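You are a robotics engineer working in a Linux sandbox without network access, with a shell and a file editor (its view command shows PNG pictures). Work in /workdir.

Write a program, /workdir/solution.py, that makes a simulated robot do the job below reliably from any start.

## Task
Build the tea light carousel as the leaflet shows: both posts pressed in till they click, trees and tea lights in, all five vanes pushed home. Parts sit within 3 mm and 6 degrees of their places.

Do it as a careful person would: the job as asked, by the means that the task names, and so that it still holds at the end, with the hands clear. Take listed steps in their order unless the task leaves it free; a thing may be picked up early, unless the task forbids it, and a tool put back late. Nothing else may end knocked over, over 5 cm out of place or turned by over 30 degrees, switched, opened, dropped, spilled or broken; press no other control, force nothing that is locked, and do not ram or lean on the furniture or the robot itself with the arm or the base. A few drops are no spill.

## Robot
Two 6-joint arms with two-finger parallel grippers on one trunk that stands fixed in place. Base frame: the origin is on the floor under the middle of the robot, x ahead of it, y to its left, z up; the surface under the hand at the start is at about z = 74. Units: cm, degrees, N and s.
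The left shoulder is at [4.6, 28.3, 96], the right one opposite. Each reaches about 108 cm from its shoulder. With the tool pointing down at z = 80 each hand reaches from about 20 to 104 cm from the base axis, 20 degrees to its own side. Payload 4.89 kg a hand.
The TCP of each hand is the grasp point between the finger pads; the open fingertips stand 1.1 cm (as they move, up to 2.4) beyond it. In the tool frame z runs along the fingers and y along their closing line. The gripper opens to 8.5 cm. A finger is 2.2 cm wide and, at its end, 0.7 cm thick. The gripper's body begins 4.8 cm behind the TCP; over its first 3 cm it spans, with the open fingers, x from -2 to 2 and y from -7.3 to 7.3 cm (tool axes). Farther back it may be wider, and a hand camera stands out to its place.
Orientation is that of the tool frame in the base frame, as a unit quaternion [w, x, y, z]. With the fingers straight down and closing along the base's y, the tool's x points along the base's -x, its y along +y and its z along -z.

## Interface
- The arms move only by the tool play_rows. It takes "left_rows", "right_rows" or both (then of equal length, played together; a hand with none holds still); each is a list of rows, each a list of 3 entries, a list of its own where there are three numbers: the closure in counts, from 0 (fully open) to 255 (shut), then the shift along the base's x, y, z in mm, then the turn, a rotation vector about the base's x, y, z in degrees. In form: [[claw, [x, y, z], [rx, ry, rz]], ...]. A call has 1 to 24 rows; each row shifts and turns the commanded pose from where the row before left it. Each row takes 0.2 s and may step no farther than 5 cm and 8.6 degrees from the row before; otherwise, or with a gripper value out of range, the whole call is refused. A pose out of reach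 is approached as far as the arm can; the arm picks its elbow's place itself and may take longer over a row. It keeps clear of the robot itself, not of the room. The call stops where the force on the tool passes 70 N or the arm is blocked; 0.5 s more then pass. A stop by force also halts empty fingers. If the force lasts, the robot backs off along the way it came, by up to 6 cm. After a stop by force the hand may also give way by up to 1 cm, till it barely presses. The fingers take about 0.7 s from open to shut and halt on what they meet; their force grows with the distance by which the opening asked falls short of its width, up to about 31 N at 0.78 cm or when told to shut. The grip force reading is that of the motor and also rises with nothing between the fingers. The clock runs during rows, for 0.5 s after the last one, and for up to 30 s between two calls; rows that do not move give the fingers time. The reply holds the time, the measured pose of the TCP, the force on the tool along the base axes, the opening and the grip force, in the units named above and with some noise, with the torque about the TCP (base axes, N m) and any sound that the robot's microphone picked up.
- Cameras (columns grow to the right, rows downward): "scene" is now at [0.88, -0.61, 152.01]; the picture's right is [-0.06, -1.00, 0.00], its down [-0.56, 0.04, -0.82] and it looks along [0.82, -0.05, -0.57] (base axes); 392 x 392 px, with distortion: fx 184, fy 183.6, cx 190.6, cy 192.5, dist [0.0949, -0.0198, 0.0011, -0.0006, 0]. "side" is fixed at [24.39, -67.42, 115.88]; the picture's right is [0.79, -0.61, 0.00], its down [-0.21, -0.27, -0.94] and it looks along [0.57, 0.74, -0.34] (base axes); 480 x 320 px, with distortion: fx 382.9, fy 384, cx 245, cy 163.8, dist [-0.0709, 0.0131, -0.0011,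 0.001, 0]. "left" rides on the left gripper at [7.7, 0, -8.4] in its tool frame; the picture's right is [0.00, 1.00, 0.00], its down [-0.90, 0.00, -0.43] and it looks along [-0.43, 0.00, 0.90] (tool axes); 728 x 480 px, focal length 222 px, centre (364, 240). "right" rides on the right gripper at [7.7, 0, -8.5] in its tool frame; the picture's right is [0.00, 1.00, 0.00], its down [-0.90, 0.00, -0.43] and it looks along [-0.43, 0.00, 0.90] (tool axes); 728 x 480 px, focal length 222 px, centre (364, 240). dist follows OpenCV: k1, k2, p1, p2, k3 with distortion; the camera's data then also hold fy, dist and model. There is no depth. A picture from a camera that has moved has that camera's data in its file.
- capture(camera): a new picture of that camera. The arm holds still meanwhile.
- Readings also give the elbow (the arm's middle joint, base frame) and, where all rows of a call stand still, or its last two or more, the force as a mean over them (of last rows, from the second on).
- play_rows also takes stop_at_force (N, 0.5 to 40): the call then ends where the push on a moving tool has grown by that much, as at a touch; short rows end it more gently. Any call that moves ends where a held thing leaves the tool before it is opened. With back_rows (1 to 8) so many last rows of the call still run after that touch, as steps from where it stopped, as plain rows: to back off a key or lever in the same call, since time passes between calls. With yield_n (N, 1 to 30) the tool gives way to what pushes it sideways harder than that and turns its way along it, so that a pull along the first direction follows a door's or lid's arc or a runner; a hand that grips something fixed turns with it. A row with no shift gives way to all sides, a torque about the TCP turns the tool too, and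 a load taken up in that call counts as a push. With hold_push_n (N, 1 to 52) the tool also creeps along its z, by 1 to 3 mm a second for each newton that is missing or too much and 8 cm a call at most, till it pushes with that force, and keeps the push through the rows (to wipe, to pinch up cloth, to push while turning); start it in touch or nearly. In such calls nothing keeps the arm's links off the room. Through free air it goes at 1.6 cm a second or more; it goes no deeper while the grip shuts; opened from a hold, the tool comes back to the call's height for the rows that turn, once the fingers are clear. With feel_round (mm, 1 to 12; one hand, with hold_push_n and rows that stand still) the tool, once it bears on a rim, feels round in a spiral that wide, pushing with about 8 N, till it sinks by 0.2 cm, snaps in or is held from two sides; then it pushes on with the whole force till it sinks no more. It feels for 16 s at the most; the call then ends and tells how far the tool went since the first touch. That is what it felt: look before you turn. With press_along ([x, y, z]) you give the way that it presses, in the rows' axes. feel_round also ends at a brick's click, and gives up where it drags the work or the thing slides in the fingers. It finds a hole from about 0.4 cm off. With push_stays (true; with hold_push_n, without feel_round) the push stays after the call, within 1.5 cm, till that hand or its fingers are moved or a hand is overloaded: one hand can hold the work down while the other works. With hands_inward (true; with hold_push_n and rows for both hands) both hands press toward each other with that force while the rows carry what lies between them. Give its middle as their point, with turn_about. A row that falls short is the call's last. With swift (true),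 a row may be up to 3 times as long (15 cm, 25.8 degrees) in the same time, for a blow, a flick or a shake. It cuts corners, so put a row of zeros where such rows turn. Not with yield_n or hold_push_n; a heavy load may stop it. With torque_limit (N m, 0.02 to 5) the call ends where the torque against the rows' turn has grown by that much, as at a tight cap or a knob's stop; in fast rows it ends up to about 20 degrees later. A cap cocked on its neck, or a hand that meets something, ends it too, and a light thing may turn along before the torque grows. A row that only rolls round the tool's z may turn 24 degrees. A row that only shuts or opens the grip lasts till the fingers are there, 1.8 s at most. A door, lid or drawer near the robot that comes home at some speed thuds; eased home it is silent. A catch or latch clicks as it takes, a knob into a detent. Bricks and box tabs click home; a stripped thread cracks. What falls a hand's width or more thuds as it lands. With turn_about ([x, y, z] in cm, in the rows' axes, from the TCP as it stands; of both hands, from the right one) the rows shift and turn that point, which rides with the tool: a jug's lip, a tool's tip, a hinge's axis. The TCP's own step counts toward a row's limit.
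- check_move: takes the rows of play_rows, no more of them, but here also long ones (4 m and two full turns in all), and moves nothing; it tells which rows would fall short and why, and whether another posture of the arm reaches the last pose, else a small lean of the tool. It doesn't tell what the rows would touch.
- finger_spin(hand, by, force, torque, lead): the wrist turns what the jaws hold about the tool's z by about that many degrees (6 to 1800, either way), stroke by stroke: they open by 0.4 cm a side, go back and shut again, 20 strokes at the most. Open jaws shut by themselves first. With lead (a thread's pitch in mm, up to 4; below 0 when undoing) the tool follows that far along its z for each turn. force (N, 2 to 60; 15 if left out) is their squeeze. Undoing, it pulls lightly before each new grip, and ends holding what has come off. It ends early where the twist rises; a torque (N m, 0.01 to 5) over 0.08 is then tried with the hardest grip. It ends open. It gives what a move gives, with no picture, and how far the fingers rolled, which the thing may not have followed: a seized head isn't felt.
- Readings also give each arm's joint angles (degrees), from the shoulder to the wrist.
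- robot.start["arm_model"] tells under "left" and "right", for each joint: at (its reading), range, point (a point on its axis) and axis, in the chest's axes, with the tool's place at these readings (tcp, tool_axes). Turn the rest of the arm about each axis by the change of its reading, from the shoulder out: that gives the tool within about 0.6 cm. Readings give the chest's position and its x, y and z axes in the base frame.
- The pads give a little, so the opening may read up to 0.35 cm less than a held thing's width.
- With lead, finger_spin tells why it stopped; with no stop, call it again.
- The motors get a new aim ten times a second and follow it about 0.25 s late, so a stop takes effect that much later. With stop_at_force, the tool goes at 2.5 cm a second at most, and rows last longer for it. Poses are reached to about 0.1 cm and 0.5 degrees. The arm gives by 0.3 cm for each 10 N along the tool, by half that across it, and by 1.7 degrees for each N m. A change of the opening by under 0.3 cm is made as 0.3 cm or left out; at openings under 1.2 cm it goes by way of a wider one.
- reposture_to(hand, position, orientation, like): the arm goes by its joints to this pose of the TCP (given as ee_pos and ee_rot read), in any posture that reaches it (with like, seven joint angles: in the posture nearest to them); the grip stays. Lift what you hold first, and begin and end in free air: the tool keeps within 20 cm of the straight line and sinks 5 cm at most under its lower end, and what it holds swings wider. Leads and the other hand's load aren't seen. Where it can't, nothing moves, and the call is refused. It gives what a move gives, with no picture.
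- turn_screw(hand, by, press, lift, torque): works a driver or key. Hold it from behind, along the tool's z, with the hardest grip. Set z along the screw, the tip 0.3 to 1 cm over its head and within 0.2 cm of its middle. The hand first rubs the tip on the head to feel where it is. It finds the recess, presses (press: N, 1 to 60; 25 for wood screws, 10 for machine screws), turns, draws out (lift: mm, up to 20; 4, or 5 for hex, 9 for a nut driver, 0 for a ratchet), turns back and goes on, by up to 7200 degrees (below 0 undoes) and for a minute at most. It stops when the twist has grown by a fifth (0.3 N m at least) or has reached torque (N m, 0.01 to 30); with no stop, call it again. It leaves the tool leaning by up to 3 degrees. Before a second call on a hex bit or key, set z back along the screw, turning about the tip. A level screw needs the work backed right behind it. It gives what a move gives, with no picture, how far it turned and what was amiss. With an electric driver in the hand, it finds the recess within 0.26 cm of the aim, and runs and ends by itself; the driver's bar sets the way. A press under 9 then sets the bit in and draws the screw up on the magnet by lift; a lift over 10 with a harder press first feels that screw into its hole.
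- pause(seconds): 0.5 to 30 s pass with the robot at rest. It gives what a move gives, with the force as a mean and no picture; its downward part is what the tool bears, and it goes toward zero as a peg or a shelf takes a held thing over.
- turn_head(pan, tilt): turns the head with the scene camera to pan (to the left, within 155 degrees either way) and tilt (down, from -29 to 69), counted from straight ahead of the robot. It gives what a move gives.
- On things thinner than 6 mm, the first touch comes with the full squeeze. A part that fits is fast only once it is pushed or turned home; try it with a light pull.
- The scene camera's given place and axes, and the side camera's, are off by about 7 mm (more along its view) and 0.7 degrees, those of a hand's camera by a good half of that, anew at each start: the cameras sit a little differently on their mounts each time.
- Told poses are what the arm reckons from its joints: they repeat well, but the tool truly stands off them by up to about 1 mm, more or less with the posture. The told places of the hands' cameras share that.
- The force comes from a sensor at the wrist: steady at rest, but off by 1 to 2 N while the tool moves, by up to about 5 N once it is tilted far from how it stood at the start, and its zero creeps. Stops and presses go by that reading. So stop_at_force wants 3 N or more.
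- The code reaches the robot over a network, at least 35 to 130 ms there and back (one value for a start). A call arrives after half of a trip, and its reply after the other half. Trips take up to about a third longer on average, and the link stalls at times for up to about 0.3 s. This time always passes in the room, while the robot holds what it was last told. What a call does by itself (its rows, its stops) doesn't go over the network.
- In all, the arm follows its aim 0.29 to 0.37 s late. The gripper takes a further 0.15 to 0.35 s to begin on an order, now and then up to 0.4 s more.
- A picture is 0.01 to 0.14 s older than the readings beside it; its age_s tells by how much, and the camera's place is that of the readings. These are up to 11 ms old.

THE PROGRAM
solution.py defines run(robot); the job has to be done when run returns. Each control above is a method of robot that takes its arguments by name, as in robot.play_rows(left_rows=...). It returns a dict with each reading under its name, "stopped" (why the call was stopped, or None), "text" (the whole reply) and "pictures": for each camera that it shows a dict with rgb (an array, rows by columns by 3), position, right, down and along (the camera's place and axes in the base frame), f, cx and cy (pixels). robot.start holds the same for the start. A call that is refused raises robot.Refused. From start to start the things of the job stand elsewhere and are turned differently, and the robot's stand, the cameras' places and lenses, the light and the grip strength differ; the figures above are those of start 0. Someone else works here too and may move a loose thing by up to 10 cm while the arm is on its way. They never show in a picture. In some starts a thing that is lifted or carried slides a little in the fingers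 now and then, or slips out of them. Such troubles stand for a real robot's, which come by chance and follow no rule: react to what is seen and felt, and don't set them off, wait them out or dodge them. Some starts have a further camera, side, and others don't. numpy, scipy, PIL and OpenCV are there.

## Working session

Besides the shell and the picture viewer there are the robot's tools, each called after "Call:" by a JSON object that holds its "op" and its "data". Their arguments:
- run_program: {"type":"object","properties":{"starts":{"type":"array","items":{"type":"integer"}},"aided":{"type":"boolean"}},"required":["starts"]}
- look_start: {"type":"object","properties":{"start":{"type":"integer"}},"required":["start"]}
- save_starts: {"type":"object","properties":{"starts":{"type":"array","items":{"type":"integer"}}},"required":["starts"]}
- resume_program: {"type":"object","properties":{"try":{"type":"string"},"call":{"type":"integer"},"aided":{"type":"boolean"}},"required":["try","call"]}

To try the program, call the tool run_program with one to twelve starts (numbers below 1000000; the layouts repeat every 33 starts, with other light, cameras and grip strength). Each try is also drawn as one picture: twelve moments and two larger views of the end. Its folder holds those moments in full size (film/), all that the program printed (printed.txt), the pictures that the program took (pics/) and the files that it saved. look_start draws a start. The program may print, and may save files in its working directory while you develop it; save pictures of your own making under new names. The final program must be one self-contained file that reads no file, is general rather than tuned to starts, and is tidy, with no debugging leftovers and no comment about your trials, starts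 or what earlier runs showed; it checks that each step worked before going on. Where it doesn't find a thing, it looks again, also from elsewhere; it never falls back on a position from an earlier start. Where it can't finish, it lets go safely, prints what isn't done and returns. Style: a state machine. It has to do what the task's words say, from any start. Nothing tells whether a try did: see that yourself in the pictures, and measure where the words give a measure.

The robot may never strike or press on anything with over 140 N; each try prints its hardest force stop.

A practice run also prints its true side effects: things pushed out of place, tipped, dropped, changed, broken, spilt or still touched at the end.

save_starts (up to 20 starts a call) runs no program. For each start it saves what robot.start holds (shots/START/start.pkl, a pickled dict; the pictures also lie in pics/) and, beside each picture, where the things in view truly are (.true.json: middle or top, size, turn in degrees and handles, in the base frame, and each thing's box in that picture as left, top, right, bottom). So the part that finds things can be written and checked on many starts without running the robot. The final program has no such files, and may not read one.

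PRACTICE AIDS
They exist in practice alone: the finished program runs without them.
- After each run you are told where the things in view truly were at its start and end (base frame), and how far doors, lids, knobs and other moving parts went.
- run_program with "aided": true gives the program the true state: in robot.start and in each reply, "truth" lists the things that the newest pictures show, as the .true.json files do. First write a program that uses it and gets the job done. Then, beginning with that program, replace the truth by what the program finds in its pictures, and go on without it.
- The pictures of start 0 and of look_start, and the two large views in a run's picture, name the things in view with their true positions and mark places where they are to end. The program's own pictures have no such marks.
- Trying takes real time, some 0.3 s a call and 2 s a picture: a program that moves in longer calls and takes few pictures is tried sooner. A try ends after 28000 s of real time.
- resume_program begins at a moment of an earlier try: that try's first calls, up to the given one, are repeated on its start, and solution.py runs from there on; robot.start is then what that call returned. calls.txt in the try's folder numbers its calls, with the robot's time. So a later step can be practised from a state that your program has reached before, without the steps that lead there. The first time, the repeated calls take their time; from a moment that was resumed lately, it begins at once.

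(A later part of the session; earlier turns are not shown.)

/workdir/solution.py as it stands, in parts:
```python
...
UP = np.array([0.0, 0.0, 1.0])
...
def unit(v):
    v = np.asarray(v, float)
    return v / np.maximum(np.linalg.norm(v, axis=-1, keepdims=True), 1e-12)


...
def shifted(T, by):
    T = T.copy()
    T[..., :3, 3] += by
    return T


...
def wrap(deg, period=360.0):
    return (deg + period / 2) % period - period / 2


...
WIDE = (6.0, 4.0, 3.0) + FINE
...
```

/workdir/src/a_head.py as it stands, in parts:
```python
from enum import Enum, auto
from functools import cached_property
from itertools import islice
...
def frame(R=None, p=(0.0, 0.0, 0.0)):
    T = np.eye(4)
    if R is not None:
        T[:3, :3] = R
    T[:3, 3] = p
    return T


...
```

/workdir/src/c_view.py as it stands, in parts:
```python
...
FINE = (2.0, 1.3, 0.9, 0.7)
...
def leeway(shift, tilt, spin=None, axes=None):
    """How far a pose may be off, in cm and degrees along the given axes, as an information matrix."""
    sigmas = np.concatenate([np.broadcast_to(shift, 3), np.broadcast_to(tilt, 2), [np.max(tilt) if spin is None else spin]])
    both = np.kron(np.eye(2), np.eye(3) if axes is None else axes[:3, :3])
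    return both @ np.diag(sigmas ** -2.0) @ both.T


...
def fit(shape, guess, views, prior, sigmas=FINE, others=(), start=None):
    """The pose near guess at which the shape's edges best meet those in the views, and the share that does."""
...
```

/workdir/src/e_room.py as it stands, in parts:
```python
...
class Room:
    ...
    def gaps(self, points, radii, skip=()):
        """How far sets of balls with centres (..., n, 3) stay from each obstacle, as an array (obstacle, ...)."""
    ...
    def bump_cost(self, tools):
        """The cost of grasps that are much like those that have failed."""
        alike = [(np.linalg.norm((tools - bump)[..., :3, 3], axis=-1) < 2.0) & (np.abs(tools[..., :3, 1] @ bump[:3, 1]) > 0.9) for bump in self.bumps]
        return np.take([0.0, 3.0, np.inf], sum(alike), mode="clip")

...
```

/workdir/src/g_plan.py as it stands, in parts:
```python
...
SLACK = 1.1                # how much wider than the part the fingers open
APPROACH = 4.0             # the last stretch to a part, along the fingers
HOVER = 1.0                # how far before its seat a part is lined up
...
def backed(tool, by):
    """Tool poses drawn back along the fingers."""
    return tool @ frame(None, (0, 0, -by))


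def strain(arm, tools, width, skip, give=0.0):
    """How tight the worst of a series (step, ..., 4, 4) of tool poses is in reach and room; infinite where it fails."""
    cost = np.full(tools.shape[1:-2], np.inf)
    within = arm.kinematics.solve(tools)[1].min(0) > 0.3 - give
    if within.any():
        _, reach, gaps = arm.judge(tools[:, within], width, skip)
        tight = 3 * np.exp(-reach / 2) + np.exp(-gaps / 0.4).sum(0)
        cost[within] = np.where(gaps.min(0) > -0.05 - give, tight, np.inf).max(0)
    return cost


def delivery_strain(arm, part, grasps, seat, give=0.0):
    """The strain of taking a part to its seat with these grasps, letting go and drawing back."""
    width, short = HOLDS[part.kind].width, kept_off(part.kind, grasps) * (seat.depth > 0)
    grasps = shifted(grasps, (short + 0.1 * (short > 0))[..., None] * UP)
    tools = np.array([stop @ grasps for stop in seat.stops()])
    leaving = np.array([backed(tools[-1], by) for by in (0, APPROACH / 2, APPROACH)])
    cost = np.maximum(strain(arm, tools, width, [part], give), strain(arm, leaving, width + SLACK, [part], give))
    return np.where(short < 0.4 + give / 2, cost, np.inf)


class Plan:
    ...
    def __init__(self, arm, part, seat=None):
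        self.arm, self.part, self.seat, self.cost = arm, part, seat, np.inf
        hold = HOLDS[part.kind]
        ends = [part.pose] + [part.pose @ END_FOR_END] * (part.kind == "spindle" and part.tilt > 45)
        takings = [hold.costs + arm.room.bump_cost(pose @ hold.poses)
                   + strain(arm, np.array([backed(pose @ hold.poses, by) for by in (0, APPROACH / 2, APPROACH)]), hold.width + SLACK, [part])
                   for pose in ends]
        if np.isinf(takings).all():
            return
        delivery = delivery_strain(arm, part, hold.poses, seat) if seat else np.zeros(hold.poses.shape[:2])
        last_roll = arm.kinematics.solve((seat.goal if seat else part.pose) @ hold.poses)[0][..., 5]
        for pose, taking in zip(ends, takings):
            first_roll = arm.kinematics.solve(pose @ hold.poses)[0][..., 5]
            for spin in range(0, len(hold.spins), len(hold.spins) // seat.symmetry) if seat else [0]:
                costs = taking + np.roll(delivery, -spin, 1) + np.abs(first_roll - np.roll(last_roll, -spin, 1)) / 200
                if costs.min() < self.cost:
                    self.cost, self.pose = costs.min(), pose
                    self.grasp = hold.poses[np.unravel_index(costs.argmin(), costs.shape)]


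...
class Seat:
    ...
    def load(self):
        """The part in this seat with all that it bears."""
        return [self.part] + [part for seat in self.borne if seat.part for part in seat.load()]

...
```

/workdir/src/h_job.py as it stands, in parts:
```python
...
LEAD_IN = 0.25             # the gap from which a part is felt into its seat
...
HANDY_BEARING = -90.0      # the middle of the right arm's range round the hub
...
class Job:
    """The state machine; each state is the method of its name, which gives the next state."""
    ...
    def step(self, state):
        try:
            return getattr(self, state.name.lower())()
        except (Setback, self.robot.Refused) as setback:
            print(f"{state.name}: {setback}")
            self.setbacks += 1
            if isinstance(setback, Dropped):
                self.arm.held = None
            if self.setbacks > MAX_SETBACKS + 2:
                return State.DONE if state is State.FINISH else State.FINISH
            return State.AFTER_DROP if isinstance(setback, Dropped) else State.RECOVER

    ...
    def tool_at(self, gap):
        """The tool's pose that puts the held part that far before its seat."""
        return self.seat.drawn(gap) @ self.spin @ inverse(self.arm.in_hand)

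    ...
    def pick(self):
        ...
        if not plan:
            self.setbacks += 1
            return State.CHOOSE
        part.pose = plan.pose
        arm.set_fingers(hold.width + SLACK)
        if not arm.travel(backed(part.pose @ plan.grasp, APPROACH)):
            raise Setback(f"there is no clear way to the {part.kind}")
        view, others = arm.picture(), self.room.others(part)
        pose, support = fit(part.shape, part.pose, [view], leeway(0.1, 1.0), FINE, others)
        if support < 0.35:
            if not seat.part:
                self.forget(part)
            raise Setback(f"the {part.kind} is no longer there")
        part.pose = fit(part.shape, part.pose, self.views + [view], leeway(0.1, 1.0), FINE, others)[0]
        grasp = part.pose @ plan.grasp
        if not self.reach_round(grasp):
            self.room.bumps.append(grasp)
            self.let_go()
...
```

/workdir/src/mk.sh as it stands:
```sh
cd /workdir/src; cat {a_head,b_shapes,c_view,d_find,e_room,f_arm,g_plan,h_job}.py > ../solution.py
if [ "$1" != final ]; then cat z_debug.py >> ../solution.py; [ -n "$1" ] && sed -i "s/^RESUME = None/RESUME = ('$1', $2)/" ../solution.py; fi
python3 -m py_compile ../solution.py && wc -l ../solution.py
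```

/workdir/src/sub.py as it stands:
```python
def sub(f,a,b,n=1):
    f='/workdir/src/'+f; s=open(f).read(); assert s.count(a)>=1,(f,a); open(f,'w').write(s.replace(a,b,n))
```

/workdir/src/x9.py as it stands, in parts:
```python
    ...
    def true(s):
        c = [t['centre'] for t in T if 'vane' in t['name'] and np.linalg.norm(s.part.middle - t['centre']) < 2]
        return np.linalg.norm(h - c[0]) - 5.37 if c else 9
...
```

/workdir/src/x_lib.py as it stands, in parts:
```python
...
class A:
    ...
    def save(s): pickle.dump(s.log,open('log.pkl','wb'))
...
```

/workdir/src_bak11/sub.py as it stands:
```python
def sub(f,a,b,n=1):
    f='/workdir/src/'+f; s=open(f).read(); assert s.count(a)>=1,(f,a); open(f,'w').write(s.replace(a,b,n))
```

```bash
cd /workdir/src; cat > /tmp/ed.py <<'EOF'
from sub import sub
sub('a_head.py', '''from enum import Enum, auto
''', '''"""Builds the tea light carousel, part by part in the leaflet's order.

The hand cameras find the parts by their colours and measure them by fitting shape models to their edges.
Each part is gripped, lined up by a picture, felt into its seat and checked; the state machine is Job.
Lengths are in cm, angles in degrees, forces in N, and poses are 4 x 4 matrices in the base frame.
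"""

from enum import Enum, auto
''')
sub('h_job.py', '''        pose, support = fit(part.shape, part.pose, [view], leeway(0.1, 1.0), FINE, others)
        if support < 0.35:''', '''        if fit(part.shape, part.pose, [view], leeway(0.1, 1.0), FINE, others)[1] < 0.35:''')
sub('h_job.py', '''except (Setback, self.robot.Refused) as setback:''', '''except (Setback, self.robot.Refused, np.linalg.LinAlgError) as setback:''')
EOF
PYTHONPATH=. python3 /tmp/ed.py; awk 'length>140{print FILENAME":"FNR": "$0}' [a-h]_*.py
```

```text
e_room.py:97:         alike = [(np.linalg.norm((tools - bump)[..., :3, 3], axis=-1) < 2.0) & (np.abs(tools[..., :3, 1] @ bump[:3, 1]) > 0.9) for bump in self.bumps]
e_room.py:135:         return not any(np.mean(gap < -0.55) > 0.25 or np.linalg.norm(other.middle - part.middle) < 1.2 for other, gap in zip(others, gaps[1:]))
g_plan.py:109:                    + strain(arm, np.array([backed(pose @ hold.poses, by) for by in (0, APPROACH / 2, APPROACH)]), hold.width + SLACK, [part])
g_plan.py:144:         costs = 6 * np.abs(np.arccos(ways[:, 2]) - np.arccos(-UP @ unit(way))) + np.interp(self.TURNS[:, 2, 2], [-1, -0.86, -0.5], [0, 0.14, 3])
h_job.py:181:                 slipped, backing = max((fit(shape, pads, [view], prior, WIDE[1:], others, pads @ slip) for slip in starts), key=lambda result: result[1])
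h_job.py:418:             seat = max(proud, key=lambda seat: seat.standout) if proud else min(seats, key=lambda seat: abs(wrap(seat.bearing - HANDY_BEARING)))
h_job.py:590:         hover, lead_in, beyond = (shifted(self.tool_at(gap), nudges[self.misses]) for gap in (seat.depth + HOVER, seat.depth + LEAD_IN, -1.2))
h_job.py:799:             places = [place for place in resting_places(self.room, self.part) if np.isfinite(delivery_strain(arm, self.part, grasps, place)).any()]
```

```bash
cd /workdir/src; cat > /tmp/ed.py <<'EOF'
from sub import sub
sub('e_room.py', '''> 0.9) for bump in self.bumps]''', '''> 0.9)
                 for bump in self.bumps]''')
sub('e_room.py', '''< 1.2 for other, gap in zip(others, gaps[1:]))''', '''< 1.2
                       for other, gap in zip(others, gaps[1:]))''')
sub('g_plan.py', '''        takings = [hold.costs + arm.room.bump_cost(pose @ hold.poses)
                   + strain(arm, np.array([backed(pose @ hold.poses, by) for by in (0, APPROACH / 2, APPROACH)]), hold.width + SLACK, [part])
                   for pose in ends]''', '''        takings = [hold.costs + arm.room.bump_cost(tools) + strain(arm, approach(tools), hold.width + SLACK, [part])
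                   for tools in (pose @ hold.poses for pose in ends)]''')
sub('g_plan.py', '''    leaving = np.array([backed(tools[-1], by) for by in (0, APPROACH / 2, APPROACH)])
    cost = np.maximum(strain(arm, tools, width, [part], give), strain(arm, leaving, width + SLACK, [part], give))''',
 '''    cost = np.maximum(strain(arm, tools, width, [part], give), strain(arm, approach(tools[-1]), width + SLACK, [part], give))''')
sub('g_plan.py', '''def strain(arm''', '''def approach(tools):
    """The series of poses on the last stretch to some tool poses."""
    return np.array([backed(tools, by) for by in (0, APPROACH / 2, APPROACH)])


def strain(arm''')
sub('g_plan.py', '''np.arccos(-UP @ unit(way))) + np.interp(''', '''np.arccos(-UP @ unit(way)))
        costs += np.interp(''')
sub('h_job.py', '''                slipped, backing = max((fit(shape, pads, [view], prior, WIDE[1:], others, pads @ slip) for slip in starts), key=lambda result: result[1])''',
 '''                fits = (fit(shape, pads, [view], prior, WIDE[1:], others, pads @ slip) for slip in starts)
                slipped, backing = max(fits, key=lambda result: result[1])''')
sub('h_job.py', '''            seat = max(proud, key=lambda seat: seat.standout) if proud else min(seats, key=lambda seat: abs(wrap(seat.bearing - HANDY_BEARING)))''',
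 '''            handiest = min(seats, key=lambda seat: abs(wrap(seat.bearing - HANDY_BEARING)))
            seat = max(proud, key=lambda seat: seat.standout, default=handiest)''')
sub('h_job.py', '''        hover, lead_in, beyond = (shifted(self.tool_at(gap), nudges[self.misses]) for gap in (seat.depth + HOVER, seat.depth + LEAD_IN, -1.2))''',
 '''        gaps = (seat.depth + HOVER, seat.depth + LEAD_IN, -1.2)
        hover, lead_in, beyond = (shifted(self.tool_at(gap), nudges[self.misses]) for gap in gaps)''')
sub('h_job.py', '''self.part) if np.isfinite(delivery_strain(arm, self.part, grasps, place)).any()]''', '''self.part)
                      if np.isfinite(delivery_strain(arm, self.part, grasps, place)).any()]''')
EOF
PYTHONPATH=. python3 /tmp/ed.py; bash mk.sh; python3 t_r31.py | tail -2; timeout 300 python3 t_plan.py 3 2>&1 | tail -3; sed -n '/^    def choose/,/^    def plan_for/p' h_job.py | head -14; bash mk.sh final; rm -rf ../src_bak12; cp -r . ../src_bak12; cp ../solution.py ../final_v1.py.txt; tail -5 ../solution.py
```

```text
2568 ../solution.py
 [83.86  5.24 85.32]]
State.ALIGN 0.4980349540710449
3: [az 93 t 99 h 74.73] tur l0(p30) tre via l3(p87) [ 75. -22.] l4(p54) tre r1(p30) lig r1(p30) lig r1(p30) pos l0(p45) pos l0(p45) bri r1(p30) spi l0(p55) hub r1(p30) van r1(p6) van r1(p6) van r1(p6) van r2(p6) van r2(p6) 61s
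    def choose(self):
        seats = [seat for seat in self.seats if not seat.home]
        if not seats:
            return State.INSPECT
        seat, proud = seats[0], [seat for seat in seats if seat.part]
        if seat.kind == "vane":
            handiest = min(seats, key=lambda seat: abs(wrap(seat.bearing - HANDY_BEARING)))
            seat = max(proud, key=lambda seat: seat.standout, default=handiest)
        if self.setbacks >= MAX_SETBACKS or seat.pushes >= MAX_PUSHES:
            return State.FINISH
        if seat.part:
            self.seat = seat
            seat.pushes += 1
            if seat.pushes % 4 and cheapest(self.pushes_on(seat)):
2467 ../solution.py
        return State.DONE


def run(robot):
    Job(robot).run()
```

Call:
{"op": "run_program", "data": {"starts": [32,2000,2007,2020,2025,2030]}}

```text
start 32: the program ran to its end; ended at 1265 s after 641 calls; force stops 0; side effects: none; picture: runs/061_start32/film.png
truly, at the start (base frame, cm): carousel turntable middle [80.0, 22.5, 76.5], turned -22.0 degrees; wooden tree middle [78.3, 38.6, 77.5], turned -135.0 degrees; beeswax tea light middle [62.4, -8.5, 75.4], turned 26.0 degrees; wooden tree middle [74.7, 33.7, 77.5], turned -127.0 degrees; beeswax tea light middle [68.8, -24.8, 75.7], turned 98.0 degrees; carousel bridge middle [67.9, 5.0, 75.4], turned -90.0 degrees; carousel spindle middle [90.4, 31.0, 82.4], turned -90.0 degrees; carousel hub middle [78.0, -9.4, 75.9], turned -141.0 degrees; carousel vane middle [89.7, -12.5, 75.7], turned 0.0 degrees; carousel vane middle [89.7, -19.5, 75.7], turned 0.0 degrees; carousel vane middle [89.7, -26.5, 75.7], turned 0.0 degrees; carousel vane middle [78.7, -19.5, 75.7], turned 0.0 degrees; carousel vane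 middle [78.7, -26.5, 75.7], turned 0.0 degrees; carousel post middle [90.4, 38.0, 81.7], turned -90.0 degrees; carousel post middle [90.4, 24.0, 81.7], turned -90.0 degrees; carousel project board middle [80.4, 5.0, 75.1], turned -90.0 degrees
truly, at the end (base frame, cm): carousel turntable middle [83.9, 5.0, 78.6], turned -100.0 degrees; wooden tree middle [83.4, 2.1, 80.5], turned -175.0 degrees; beeswax tea light middle [77.0, 5.0, 77.7], turned 26.0 degrees; wooden tree middle [84.4, 7.8, 80.5], turned -143.0 degrees; beeswax tea light middle [90.8, 5.1, 77.7], turned 121.0 degrees; carousel bridge middle [83.8, 5.1, 88.4], turned -90.0 degrees; carousel spindle middle [83.8, 5.1, 86.2], turned -119.0 degrees; carousel hub middle [83.6, 5.3, 93.4], turned -19.0 degrees; carousel vane middle [88.7, 3.5, 93.4], turned -18.0 degrees; carousel vane middle [83.5, -0.1, 93.3], turned -93.0 degrees; carousel vane middle [78.4, 3.7, 93.1], turned -165.0 degrees; carousel vane middle [87.0, 9.5, 93.2], turned 51.0 degrees; carousel vane middle [80.6, 9.7, 93.0], turned 123.0 degrees; carousel post middle [83.9, -2.2, 82.4], turned -114.0 degrees; carousel post middle [83.9, 12.2, 82.4], turned -102.0 degrees
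the carousel is built

start 2000: the program ran to its end; ended at 1561 s after 795 calls; force stops 0; side effects: none; picture: runs/061_start2000/film.png
truly, at the start (base frame, cm): carousel turntable middle [74.4, 19.0, 76.8], turned -90.0 degrees; wooden tree middle [95.6, 35.1, 77.5], turned 140.0 degrees; beeswax tea light middle [65.8, 12.4, 75.7], turned -160.0 degrees; wooden tree middle [82.5, 19.7, 75.8], turned 166.0 degrees; beeswax tea light middle [67.4, -33.8, 75.7], turned -111.0 degrees; carousel bridge middle [68.0, -7.4, 75.4], turned 108.0 degrees; carousel spindle middle [90.4, 26.0, 82.4], turned -90.0 degrees; carousel hub middle [80.4, -16.6, 75.9], turned -172.0 degrees; carousel vane middle [89.7, -17.5, 75.7], turned 0.0 degrees; carousel vane middle [89.7, -24.5, 75.7], turned 0.0 degrees; carousel vane middle [89.7, -31.5, 75.7], turned 0.0 degrees; carousel vane middle [78.7, -24.5, 75.7], turned 0.0 degrees; carousel vane middle [78.7, -31.5, 75.7], turned 0.0 degrees; carousel post middle [90.4, 33.0, 81.7], turned -90.0 degrees; carousel post middle [90.4, 19.0, 81.7], turned -90.0 degrees
truly, at the end (base frame, cm): carousel turntable middle [84.1, 0.2, 78.6], turned -92.0 degrees; wooden tree middle [84.0, -2.7, 80.5], turned 135.0 degrees; beeswax tea light middle [90.9, 0.2, 77.7], turned -160.0 degrees; wooden tree middle [84.2, 3.0, 80.5], turned -103.0 degrees; beeswax tea light middle [77.1, 0.1, 77.7], turned -85.0 degrees; carousel bridge middle [84.1, 0.1, 88.4], turned 90.0 degrees; carousel spindle middle [84.2, 0.1, 86.2], turned -116.0 degrees; carousel hub middle [84.2, -0.1, 93.4], turned -15.0 degrees; carousel vane middle [79.1, -2.0, 93.2], turned -161.0 degrees; carousel vane middle [84.5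, -5.6, 93.1], turned -89.0 degrees; carousel vane middle [87.3, 4.4, 93.3], turned 56.0 degrees; carousel vane middle [80.9, 4.1, 93.3], turned 128.0 degrees; carousel vane middle [89.4, -1.6, 93.1], turned -16.0 degrees; carousel post middle [84.2, -7.0, 82.4], turned -113.0 degrees; carousel post middle [84.0, 7.4, 82.4], turned -101.0 degrees
TRANSPORT: the bridge slipped out of the fingers
PICK: the fingers met something on their way to the bridge
the carousel is built

start 2007: the program ran to its end; ended at 1446 s after 735 calls; force stops 0; side effects: none; picture: runs/061_start2007/film.png
truly, at the start (base frame, cm): carousel turntable middle [73.7, 27.9, 76.5], turned -116.0 degrees; wooden tree middle [71.7, 36.6, 77.5], turned 50.0 degrees; beeswax tea light middle [62.7, -3.0, 75.5], turned 11.0 degrees; wooden tree middle [83.8, 20.6, 77.5], turned 163.0 degrees; beeswax tea light middle [69.8, -18.6, 75.7], turned -2.0 degrees; carousel bridge middle [63.7, 22.3, 75.4], turned 87.0 degrees; carousel spindle middle [90.4, 31.0, 82.4], turned -90.0 degrees; carousel hub middle [76.3, -11.2, 75.9], turned -152.0 degrees; carousel vane middle [89.7, -12.5, 75.7], turned 0.0 degrees; carousel vane middle [89.7, -19.5, 75.7], turned 0.0 degrees; carousel vane middle [89.7, -26.5, 75.7], turned 0.0 degrees; carousel vane middle [78.7, -19.5, 75.7], turned 0.0 degrees; carousel vane middle [78.7, -26.5, 75.7], turned 0.0 degrees; carousel post middle [90.4, 38.0, 81.7], turned -90.0 degrees; carousel post middle [90.4, 24.0, 81.7], turned -90.0 degrees; carousel project board middle [80.4, 5.0, 75.1], turned -90.0 degrees
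truly, at the end (base frame, cm): carousel turntable middle [83.9, 5.0, 78.6], turned -86.0 degrees; wooden tree middle [83.6, 7.9, 80.5], turned 21.0 degrees; beeswax tea light middle [77.0, 5.0, 77.7], turned 11.0 degrees; wooden tree middle [84.0, 2.1, 80.5], turned 138.0 degrees; beeswax tea light middle [90.8, 5.0, 77.7], turned 23.0 degrees; carousel bridge middle [83.9, 5.0, 88.4], turned 90.0 degrees; carousel spindle middle [84.0, 5.1, 86.2], turned -129.0 degrees; carousel hub middle [84.1, 5.2, 93.4], turned -11.0 degrees; carousel vane middle [89.4, 4.1, 93.1], turned -13.0 degrees; carousel vane middle [84.7, -0.2, 93.2], turned -85.0 degrees; carousel vane middle [79.3, 2.9, 93.4], turned -155.0 degrees; carousel vane middle [86.8, 9.9, 93.1], turned 59.0 degrees; carousel vane middle [80.5, 9.2, 93.2], turned 132.0 degrees; carousel post middle [83.9, -2.2, 82.4], turned -114.0 degrees; carousel post middle [83.9, 12.2, 82.4], turned -102.0 degrees
the carousel is built

start 2020: the program ran to its end; ended at 1241 s after 635 calls; force stops 0; side effects: none; picture: runs/061_start2020/film.png
truly, at the start (base frame, cm): carousel turntable middle [79.9, 27.2, 76.5], turned 117.0 degrees; wooden tree middle [97.3, 45.8, 77.5], turned -70.0 degrees; beeswax tea light middle [62.3, 10.5, 75.4], turned -49.0 degrees; wooden tree middle [73.3, 35.7, 77.5], turned 156.0 degrees; beeswax tea light middle [68.4, -24.0, 75.7], turned 114.0 degrees; carousel bridge middle [68.9, 6.3, 75.4], turned -85.0 degrees; carousel spindle middle [90.4, 36.0, 82.4], turned -90.0 degrees; carousel hub middle [79.2, -4.1, 75.9], turned -112.0 degrees; carousel vane middle [89.7, -7.5, 75.7], turned 0.0 degrees; carousel vane middle [89.7, -14.5, 75.7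], turned 0.0 degrees; carousel vane middle [89.7, -21.5, 75.7], turned 0.0 degrees; carousel vane middle [78.7, -14.5, 75.7], turned 0.0 degrees; carousel vane middle [78.7, -21.5, 75.7], turned 0.0 degrees; carousel post middle [90.4, 43.0, 81.7], turned -90.0 degrees; carousel post middle [90.4, 29.0, 81.7], turned -90.0 degrees; carousel project board middle [80.4, 10.0, 75.1], turned -90.0 degrees
truly, at the end (base frame, cm): carousel turntable middle [83.9, 10.0, 78.6], turned 91.0 degrees; wooden tree middle [84.0, 7.1, 80.5], turned -99.0 degrees; beeswax tea light middle [77.0, 10.0, 77.7], turned -49.0 degrees; wooden tree middle [83.9, 12.9, 80.5], turned 140.0 degrees; beeswax tea light middle [90.7, 10.0, 77.7], turned 139.0 degrees; carousel bridge middle [83.8, 10.1, 88.4], turned -90.0 degrees; carousel spindle middle [83.9, 10.0, 86.2], turned -101.0 degrees; carousel hub middle [83.9, 10.0, 93.4], turned 55.0 degrees; carousel vane middle [89.0, 8.4, 93.2], turned -18.0 degrees; carousel vane middle [83.9, 4.6, 93.2], turned -91.0 degrees; carousel vane middle [78.7, 8.4, 93.2], turned -163.0 degrees; carousel vane middle [80.7, 14.4, 93.2], turned 125.0 degrees; carousel vane middle [87.1, 14.4, 93.2], turned 53.0 degrees; carousel post middle [83.9, 2.8, 82.4], turned -114.0 degrees; carousel post middle [83.9, 17.2, 82.4], turned -102.0 degrees
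FIND: the bridge is not where it was
the carousel is built

start 2025: the program ran to its end; ended at 2110 s after 1060 calls; force stops 0; side effects: none; picture: runs/061_start2025/film.png
truly, at the start (base frame, cm): carousel turntable middle [80.5, 16.4, 76.5], turned 72.0 degrees; wooden tree middle [70.3, 34.1, 77.5], turned 95.0 degrees; beeswax tea light middle [68.4, -19.0, 75.7], turned -90.0 degrees; wooden tree middle [74.5, 26.1, 77.5], turned 177.0 degrees; beeswax tea light middle [67.4, -34.9, 75.7], turned 149.0 degrees; carousel bridge middle [66.9, -1.0, 75.4], turned -73.0 degrees; carousel spindle middle [90.4, 26.0, 82.4], turned -90.0 degrees; carousel hub middle [74.4, -14.0, 75.9], turned 172.0 degrees; carousel vane middle [89.7, -17.5, 75.7], turned 0.0 degrees; carousel vane middle [89.7, -24.5, 75.7], turned 0.0 degrees; carousel vane middle [89.7, -31.5, 75.7], turned 0.0 degrees; carousel vane middle [78.7, -24.5, 75.7], turned 0.0 degrees; carousel vane middle [78.7, -31.5, 75.7], turned 0.0 degrees; carousel post middle [90.4, 33.0, 81.7], turned -90.0 degrees; carousel post middle [90.4, 19.0, 81.7], turned -90.0 degrees; carousel base middle [83.9, 0.0, 76.4], turned -90.0 degrees
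truly, at the end (base frame, cm): carousel turntable middle [83.8, 0.3, 78.6], turned 89.0 degrees; wooden tree middle [83.7, -2.6, 80.5], turned 64.0 degrees; beeswax tea light middle [90.6, 0.1, 77.7], turned -80.0 degrees; wooden tree middle [83.8, 3.2, 80.5], turned 159.0 degrees; beeswax tea light middle [76.9, 0.5, 77.7], turned 173.0 degrees; carousel bridge middle [83.7, 0.3, 88.4], turned -92.0 degrees; carousel spindle middle [83.6, 0.2, 86.2], turned -47.0 degrees; carousel hub middle [83.5, 0.0, 93.4], turned 52.0 degrees; carousel vane middle [83.3, -5.3, 93.1], turned -93.0 degrees; carousel vane middle [88.6, -1.8, 93.2], turned -21.0 degrees; carousel vane middle [78.3, -1.4, 93.1], turned -165.0 degrees; carousel vane middle [86.9, 4.3, 93.4], turned 51.0 degrees; carousel vane middle [80.5, 4.6, 93.2], turned 122.0 degrees; carousel post middle [83.5, -6.9, 82.4], turned -116.0 degrees; carousel post middle [84.0, 7.5, 82.4], turned -104.0 degrees
INSERT: the spindle does not go in
INSERT: the spindle does not go in
the carousel is built

start 2030: the program ran to its end; ended at 1345 s after 622 calls; force stops 0; side effects: none; picture: runs/061_start2030/film.png
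truly, at the start (base frame, cm): carousel turntable middle [81.9, 17.6, 76.5], turned 47.0 degrees; wooden tree middle [70.3, 31.8, 77.5], turned 95.0 degrees; beeswax tea light middle [64.4, -27.1, 75.7], turned 60.0 degrees; wooden tree middle [72.7, 27.5, 77.5], turned -126.0 degrees; beeswax tea light middle [67.3, -33.1, 75.7], turned -176.0 degrees; carousel bridge middle [62.5, -0.9, 75.1], turned -96.0 degrees; carousel spindle middle [90.4, 26.0, 82.4], turned -90.0 degrees; carousel hub middle [73.1, -17.5, 75.9], turned -42.0 degrees; carousel vane middle [89.7, -17.5, 75.7], turned 0.0 degrees; carousel vane middle [89.7, -24.5, 75.7], turned 0.0 degrees; carousel vane middle [89.7, -31.5, 75.7], turned 0.0 degrees; carousel vane middle [78.7, -24.5, 75.7], turned 0.0 degrees; carousel vane middle [78.7, -31.5, 75.7], turned 0.0 degrees; carousel post middle [90.4, 33.0, 81.7], turned -90.0 degrees; carousel post middle [90.4, 19.0, 81.7], turned -90.0 degrees
truly, at the end (base frame, cm): carousel turntable middle [83.9, 0.0, 78.6], turned 82.0 degrees; wooden tree middle [84.3, 2.9, 80.5], turned 68.0 degrees; beeswax tea light middle [77.0, 0.1, 77.7], turned 83.0 degrees; wooden tree middle [83.5, -2.8, 80.5], turned -163.0 degrees; beeswax tea light middle [90.8, 0.0, 77.7], turned -154.0 degrees; carousel bridge middle [83.8, 0.0, 88.4], turned -90.0 degrees; carousel spindle middle [83.8, -0.1, 86.2], turned -102.0 degrees; carousel hub middle [83.7, -0.3, 93.4], turned 125.0 degrees; carousel vane middle [83.5, -5.6, 93.1], turned -92.0 degrees; carousel vane middle [88.7, -2.0, 93.3], turned -19.0 degrees; carousel vane middle [78.4, -1.8, 93.0], turned -165.0 degrees; carousel vane middle [86.9, 4.0, 93.4], turned 52.0 degrees; carousel vane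 middle [80.6, 4.3, 93.2], turned 123.0 degrees; carousel post middle [83.9, -7.2, 82.4], turned -114.0 degrees; carousel post middle [83.9, 7.2, 82.4], turned -102.0 degrees
the carousel is built
```

```bash
ls /workdir/runs/061_start2025 /workdir/runs/061_start2025/film | head -40; ls /workdir/runs/061_start2025/pics | wc -l; ls /workdir/runs/061_start2025/pics | tail -5; df -h /workdir | tail -1; cd /workdir/src; cat > t_end.py <<'EOF'
import numpy as np,sys
# start: posts, turntable, trees, lights, bridge, spindle, hub, vanes
E={
32:([(83.9,-2.2),(83.9,12.2)],(83.9,5.0),[(83.4,2.1),(84.4,7.8)],[(77.0,5.0),(90.8,5.1)],(83.8,5.1),(83.8,5.1),(83.6,5.3),[(88.7,3.5),(83.5,-0.1),(78.4,3.7),(87.0,9.5),(80.6,9.7)]),
2000:([(84.2,-7.0),(84.0,7.4)],(84.1,0.2),[(84.0,-2.7),(84.2,3.0)],[(90.9,0.2),(77.1,0.1)],(84.1,0.1),(84.2,0.1),(84.2,-0.1),[(79.1,-2.0),(84.5,-5.6),(87.3,4.4),(80.9,4.1),(89.4,-1.6)]),
2007:([(83.9,-2.2),(83.9,12.2)],(83.9,5.0),[(83.6,7.9),(84.0,2.1)],[(77.0,5.0),(90.8,5.0)],(83.9,5.0),(84.0,5.1),(84.1,5.2),[(89.4,4.1),(84.7,-0.2),(79.3,2.9),(86.8,9.9),(80.5,9.2)]),
2020:([(83.9,2.8),(83.9,17.2)],(83.9,10.0),[(84.0,7.1),(83.9,12.9)],[(77.0,10.0),(90.7,10.0)],(83.8,10.1),(83.9,10.0),(83.9,10.0),[(89.0,8.4),(83.9,4.6),(78.7,8.4),(80.7,14.4),(87.1,14.4)]),
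2025:([(83.5,-6.9),(84.0,7.5)],(83.8,0.3),[(83.7,-2.6),(83.8,3.2)],[(90.6,0.1),(76.9,0.5)],(83.7,0.3),(83.6,0.2),(83.5,0.0),[(83.3,-5.3),(88.6,-1.8),(78.3,-1.4),(86.9,4.3),(80.5,4.6)]),
2030:([(83.9,-7.2),(83.9,7.2)],(83.9,0.0),[(84.3,2.9),(83.5,-2.8)],[(77.0,0.1),(90.8,0.0)],(83.8,0.0),(83.8,-0.1),(83.7,-0.3),[(83.5,-5.6),(88.7,-2.0),(78.4,-1.8),(86.9,4.0),(80.6,4.3)]),
}
exec(open('t_end_more.py').read())
n=lambda a,b: np.linalg.norm(np.subtract(a,b),axis=-1).round(2)
for s,(p,t,tr,l,b,sp,h,v) in E.items():
    c=np.mean(p,0); print(s,'table',n(t,c),'trees',n(tr,t),'lights',n(l,c),'bridge',n(b,c),'spindle',n(sp,c),'hub-spindle',n(h,sp),'hub-axis',n(h,c),'vanes',n(v,h))
EOF
touch t_end_more.py; python3 t_end.py
```

```text
/workdir/runs/061_start2025:
calls.txt
film
film.png
pics
printed.txt
solution.py

/workdir/runs/061_start2025/film:
00_0s.png
01_62s.png
02_110s.png
03_228s.png
04_328s.png
05_522s.png
06_726s.png
07_1051s.png
08_1233s.png
09_1527s.png
10_1785s.png
11_2110s.png
480
993_right.png
995_right.json
995_right.png
998_right.json
998_right.png
/dev/vda        252G   14G   68G  18% /
32 table 0.0 trees [2.94 2.84] lights [6.9 6.9] bridge 0.14 spindle 0.14 hub-spindle 0.28 hub-axis 0.42 vanes [5.41 5.4  5.44 5.4  5.33]
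2000 table 0.0 trees [2.9 2.8] lights [6.8 7. ] bridge 0.1 spindle 0.14 hub-spindle 0.2 hub-axis 0.32 vanes [5.44 5.51 5.46 5.34 5.41]
2007 table 0.0 trees [2.92 2.9 ] lights [6.9 6.9] bridge 0.0 spindle 0.14 hub-spindle 0.14 hub-axis 0.28 vanes [5.41 5.43 5.32 5.42 5.38]
2020 table 0.0 trees [2.9 2.9] lights [6.9 6.8] bridge 0.14 spindle 0.0 hub-spindle 0.0 hub-axis 0.0 vanes [5.35 5.4  5.44 5.44 5.44]
2025 table 0.05 trees [2.9 2.9] lights [6.85 6.85] bridge 0.05 spindle 0.18 hub-spindle 0.22 hub-axis 0.39 vanes [5.3  5.41 5.39 5.48 5.49]
2030 table 0.0 trees [2.93 2.83] lights [6.9 6.9] bridge 0.1 spindle 0.14 hub-spindle 0.22 hub-axis 0.36 vanes [5.3  5.28 5.51 5.36 5.55]
```

View /workdir/runs/061_start2025/film.png

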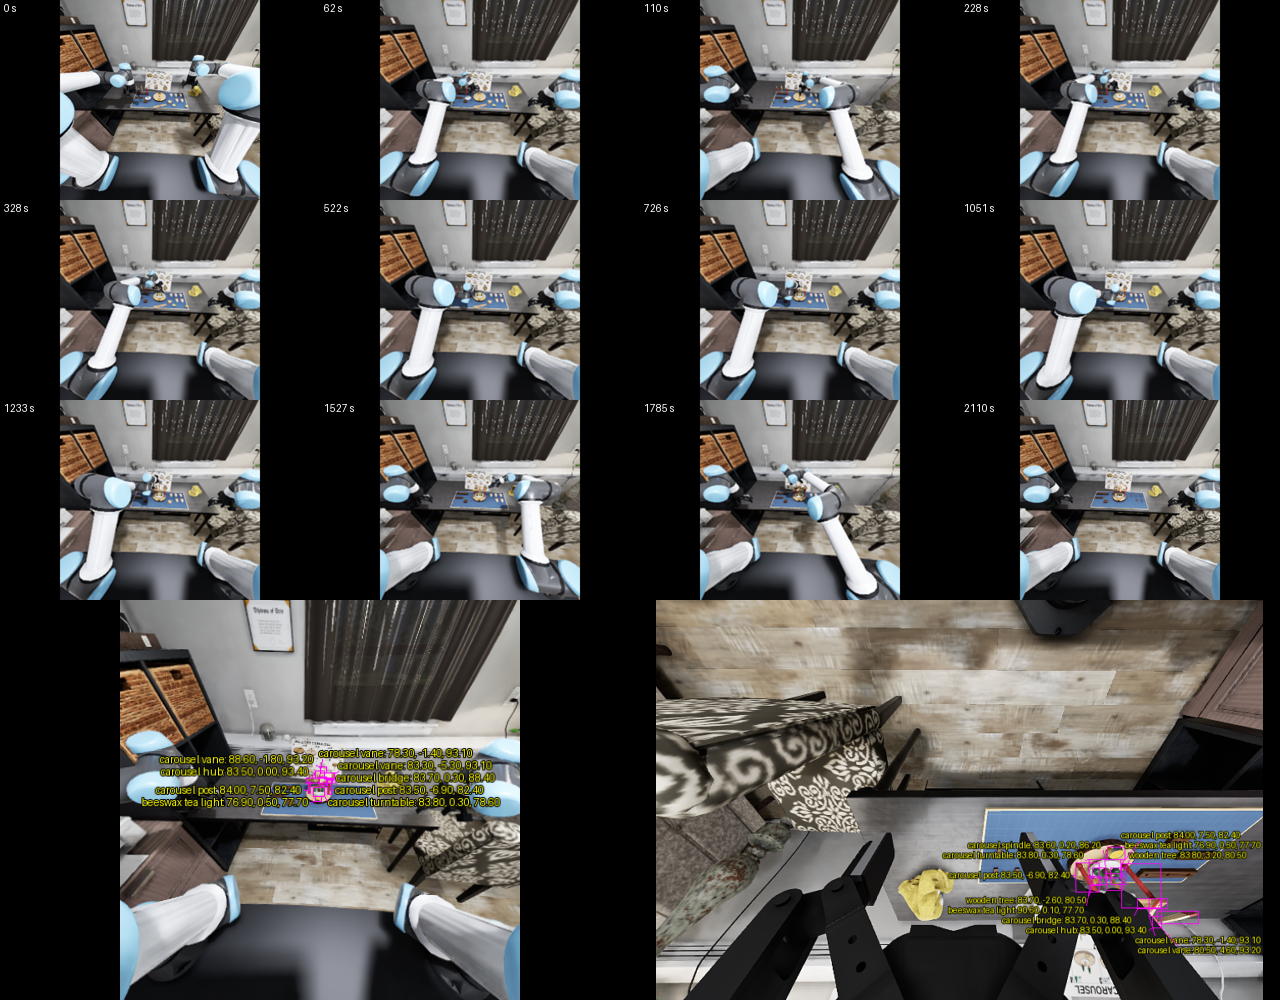

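```bash
cd /workdir; ls start0/pics shots/0/pics 2>/dev/null; python3 - <<'EOF'
import json,glob
f=sorted(glob.glob('/workdir/shots/*/pics/*scene.true.json'))[0]; j=json.load(open(f)); print(f, type(j), list(j)[:5] if isinstance(j,dict) else '')
j=j if isinstance(j,list) else j.get('things',j)
for t in j: print({k:v for k,v in t.items() if k not in('box',)})
from PIL import Image
a=Image.open('/workdir/start0/pics/000_right.png'); b=Image.open('/workdir/start0/pics/000_left.png'); print(a.size)
o=Image.new('RGB',(1456,960)); o.paste(Image.open('/workdir/start0/pics/000_side.png').resize((1440,960),Image.LANCZOS),(0,0)); o.save('/workdir/v/o.png')
EOF
```

```text
shots/0/pics:
000_left.json
000_left.png
000_left.true.json
000_right.json
000_right.png
000_right.true.json
000_scene.json
000_scene.png
000_scene.true.json
000_side.json
000_side.png
000_side.true.json

start0/pics:
000_left.json
000_left.png
000_right.json
000_right.png
000_scene.json
000_scene.png
000_side.json
000_side.png
/workdir/shots/0/pics/000_scene.true.json <class 'dict'> ['time_s', 'things']
{'name': 'carousel turntable', 'centre': [73.7, 25.9, 76.5], 'size': [8.3, 8.3, 3.2], 'yaw': 100.0, 'tilt': 13, 'foot_top_z': [73.8, 79.2]}
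{'name': 'wooden tree', 'centre': [78.0, 34.0, 77.5], 'size': [2.2, 2.1, 5.2], 'yaw': 178.0, 'tilt': 0, 'foot_top_z': [74.9, 80.0]}
{'name': 'beeswax tea light', 'centre': [68.4, -19.0, 75.7], 'size': [3.8, 3.7, 1.6], 'yaw': -90.0, 'tilt': 0, 'foot_top_z': [74.9, 76.5]}
{'name': 'wooden tree', 'centre': [82.0, 16.9, 77.5], 'size': [2.2, 2.1, 5.2], 'yaw': 5.0, 'tilt': 0, 'foot_top_z': [74.9, 80.0]}
{'name': 'beeswax tea light', 'centre': [75.2, -38.1, 75.4], 'size': [3.8, 3.7, 1.6], 'yaw': 61.0, 'tilt': 19, 'foot_top_z': [73.8, 77.0]}
{'name': 'carousel bridge', 'centre': [64.9, -6.7, 75.4], 'size': [17.4, 2.6, 1.0], 'yaw': -107.0, 'tilt': 0, 'foot_top_z': [74.9, 75.9]}
{'name': 'carousel spindle', 'centre': [90.4, 26.0, 82.4], 'size': [1.0, 1.0, 15.0], 'yaw': -90.0, 'tilt': 0, 'foot_top_z': [74.9, 89.9]}
{'name': 'carousel hub', 'centre': [79.6, -14.5, 75.9], 'size': [5.1, 5.2, 2.0], 'yaw': -176.0, 'tilt': 0, 'foot_top_z': [74.9, 76.9]}
{'name': 'carousel vane', 'centre': [89.7, -17.5, 75.7], 'size': [8.2, 3.6, 0.3], 'yaw': 0.0, 'tilt': 0, 'foot_top_z': [75.6, 75.9]}
{'name': 'carousel vane', 'centre': [89.7, -24.5, 75.7], 'size': [8.2, 3.6, 0.3], 'yaw': 0.0, 'tilt': 0, 'foot_top_z': [75.6, 75.9]}
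{'name': 'carousel vane', 'centre': [89.7, -31.5, 75.7], 'size': [8.2, 3.6, 0.3], 'yaw': 0.0, 'tilt': 0, 'foot_top_z': [75.6, 75.9]}
{'name': 'carousel vane', 'centre': [78.7, -24.5, 75.7], 'size': [8.2, 3.6, 0.3], 'yaw': 0.0, 'tilt': 0, 'foot_top_z': [75.6, 75.9]}
{'name': 'carousel vane', 'centre': [78.7, -31.5, 75.7], 'size': [8.2, 3.6, 0.3], 'yaw': 0.0, 'tilt': 0, 'foot_top_z': [75.6, 75.9]}
{'name': 'carousel post', 'centre': [90.4, 33.0, 81.7], 'size': [1.8, 1.8, 13.4], 'yaw': -90.0, 'tilt': 0, 'foot_top_z': [75.0, 88.4]}
{'name': 'carousel post', 'centre': [90.4, 19.0, 81.7], 'size': [1.8, 1.8, 13.4], 'yaw': -90.0, 'tilt': 0, 'foot_top_z': [75.0, 88.4]}
{'name': 'carousel project board', 'centre': [80.4, 0.0, 75.1], 'size': [74.0, 34.0, 2.2], 'yaw': -90.0, 'tilt': 0, 'foot_top_z': [74.0, 76.2]}
(728, 480)
```

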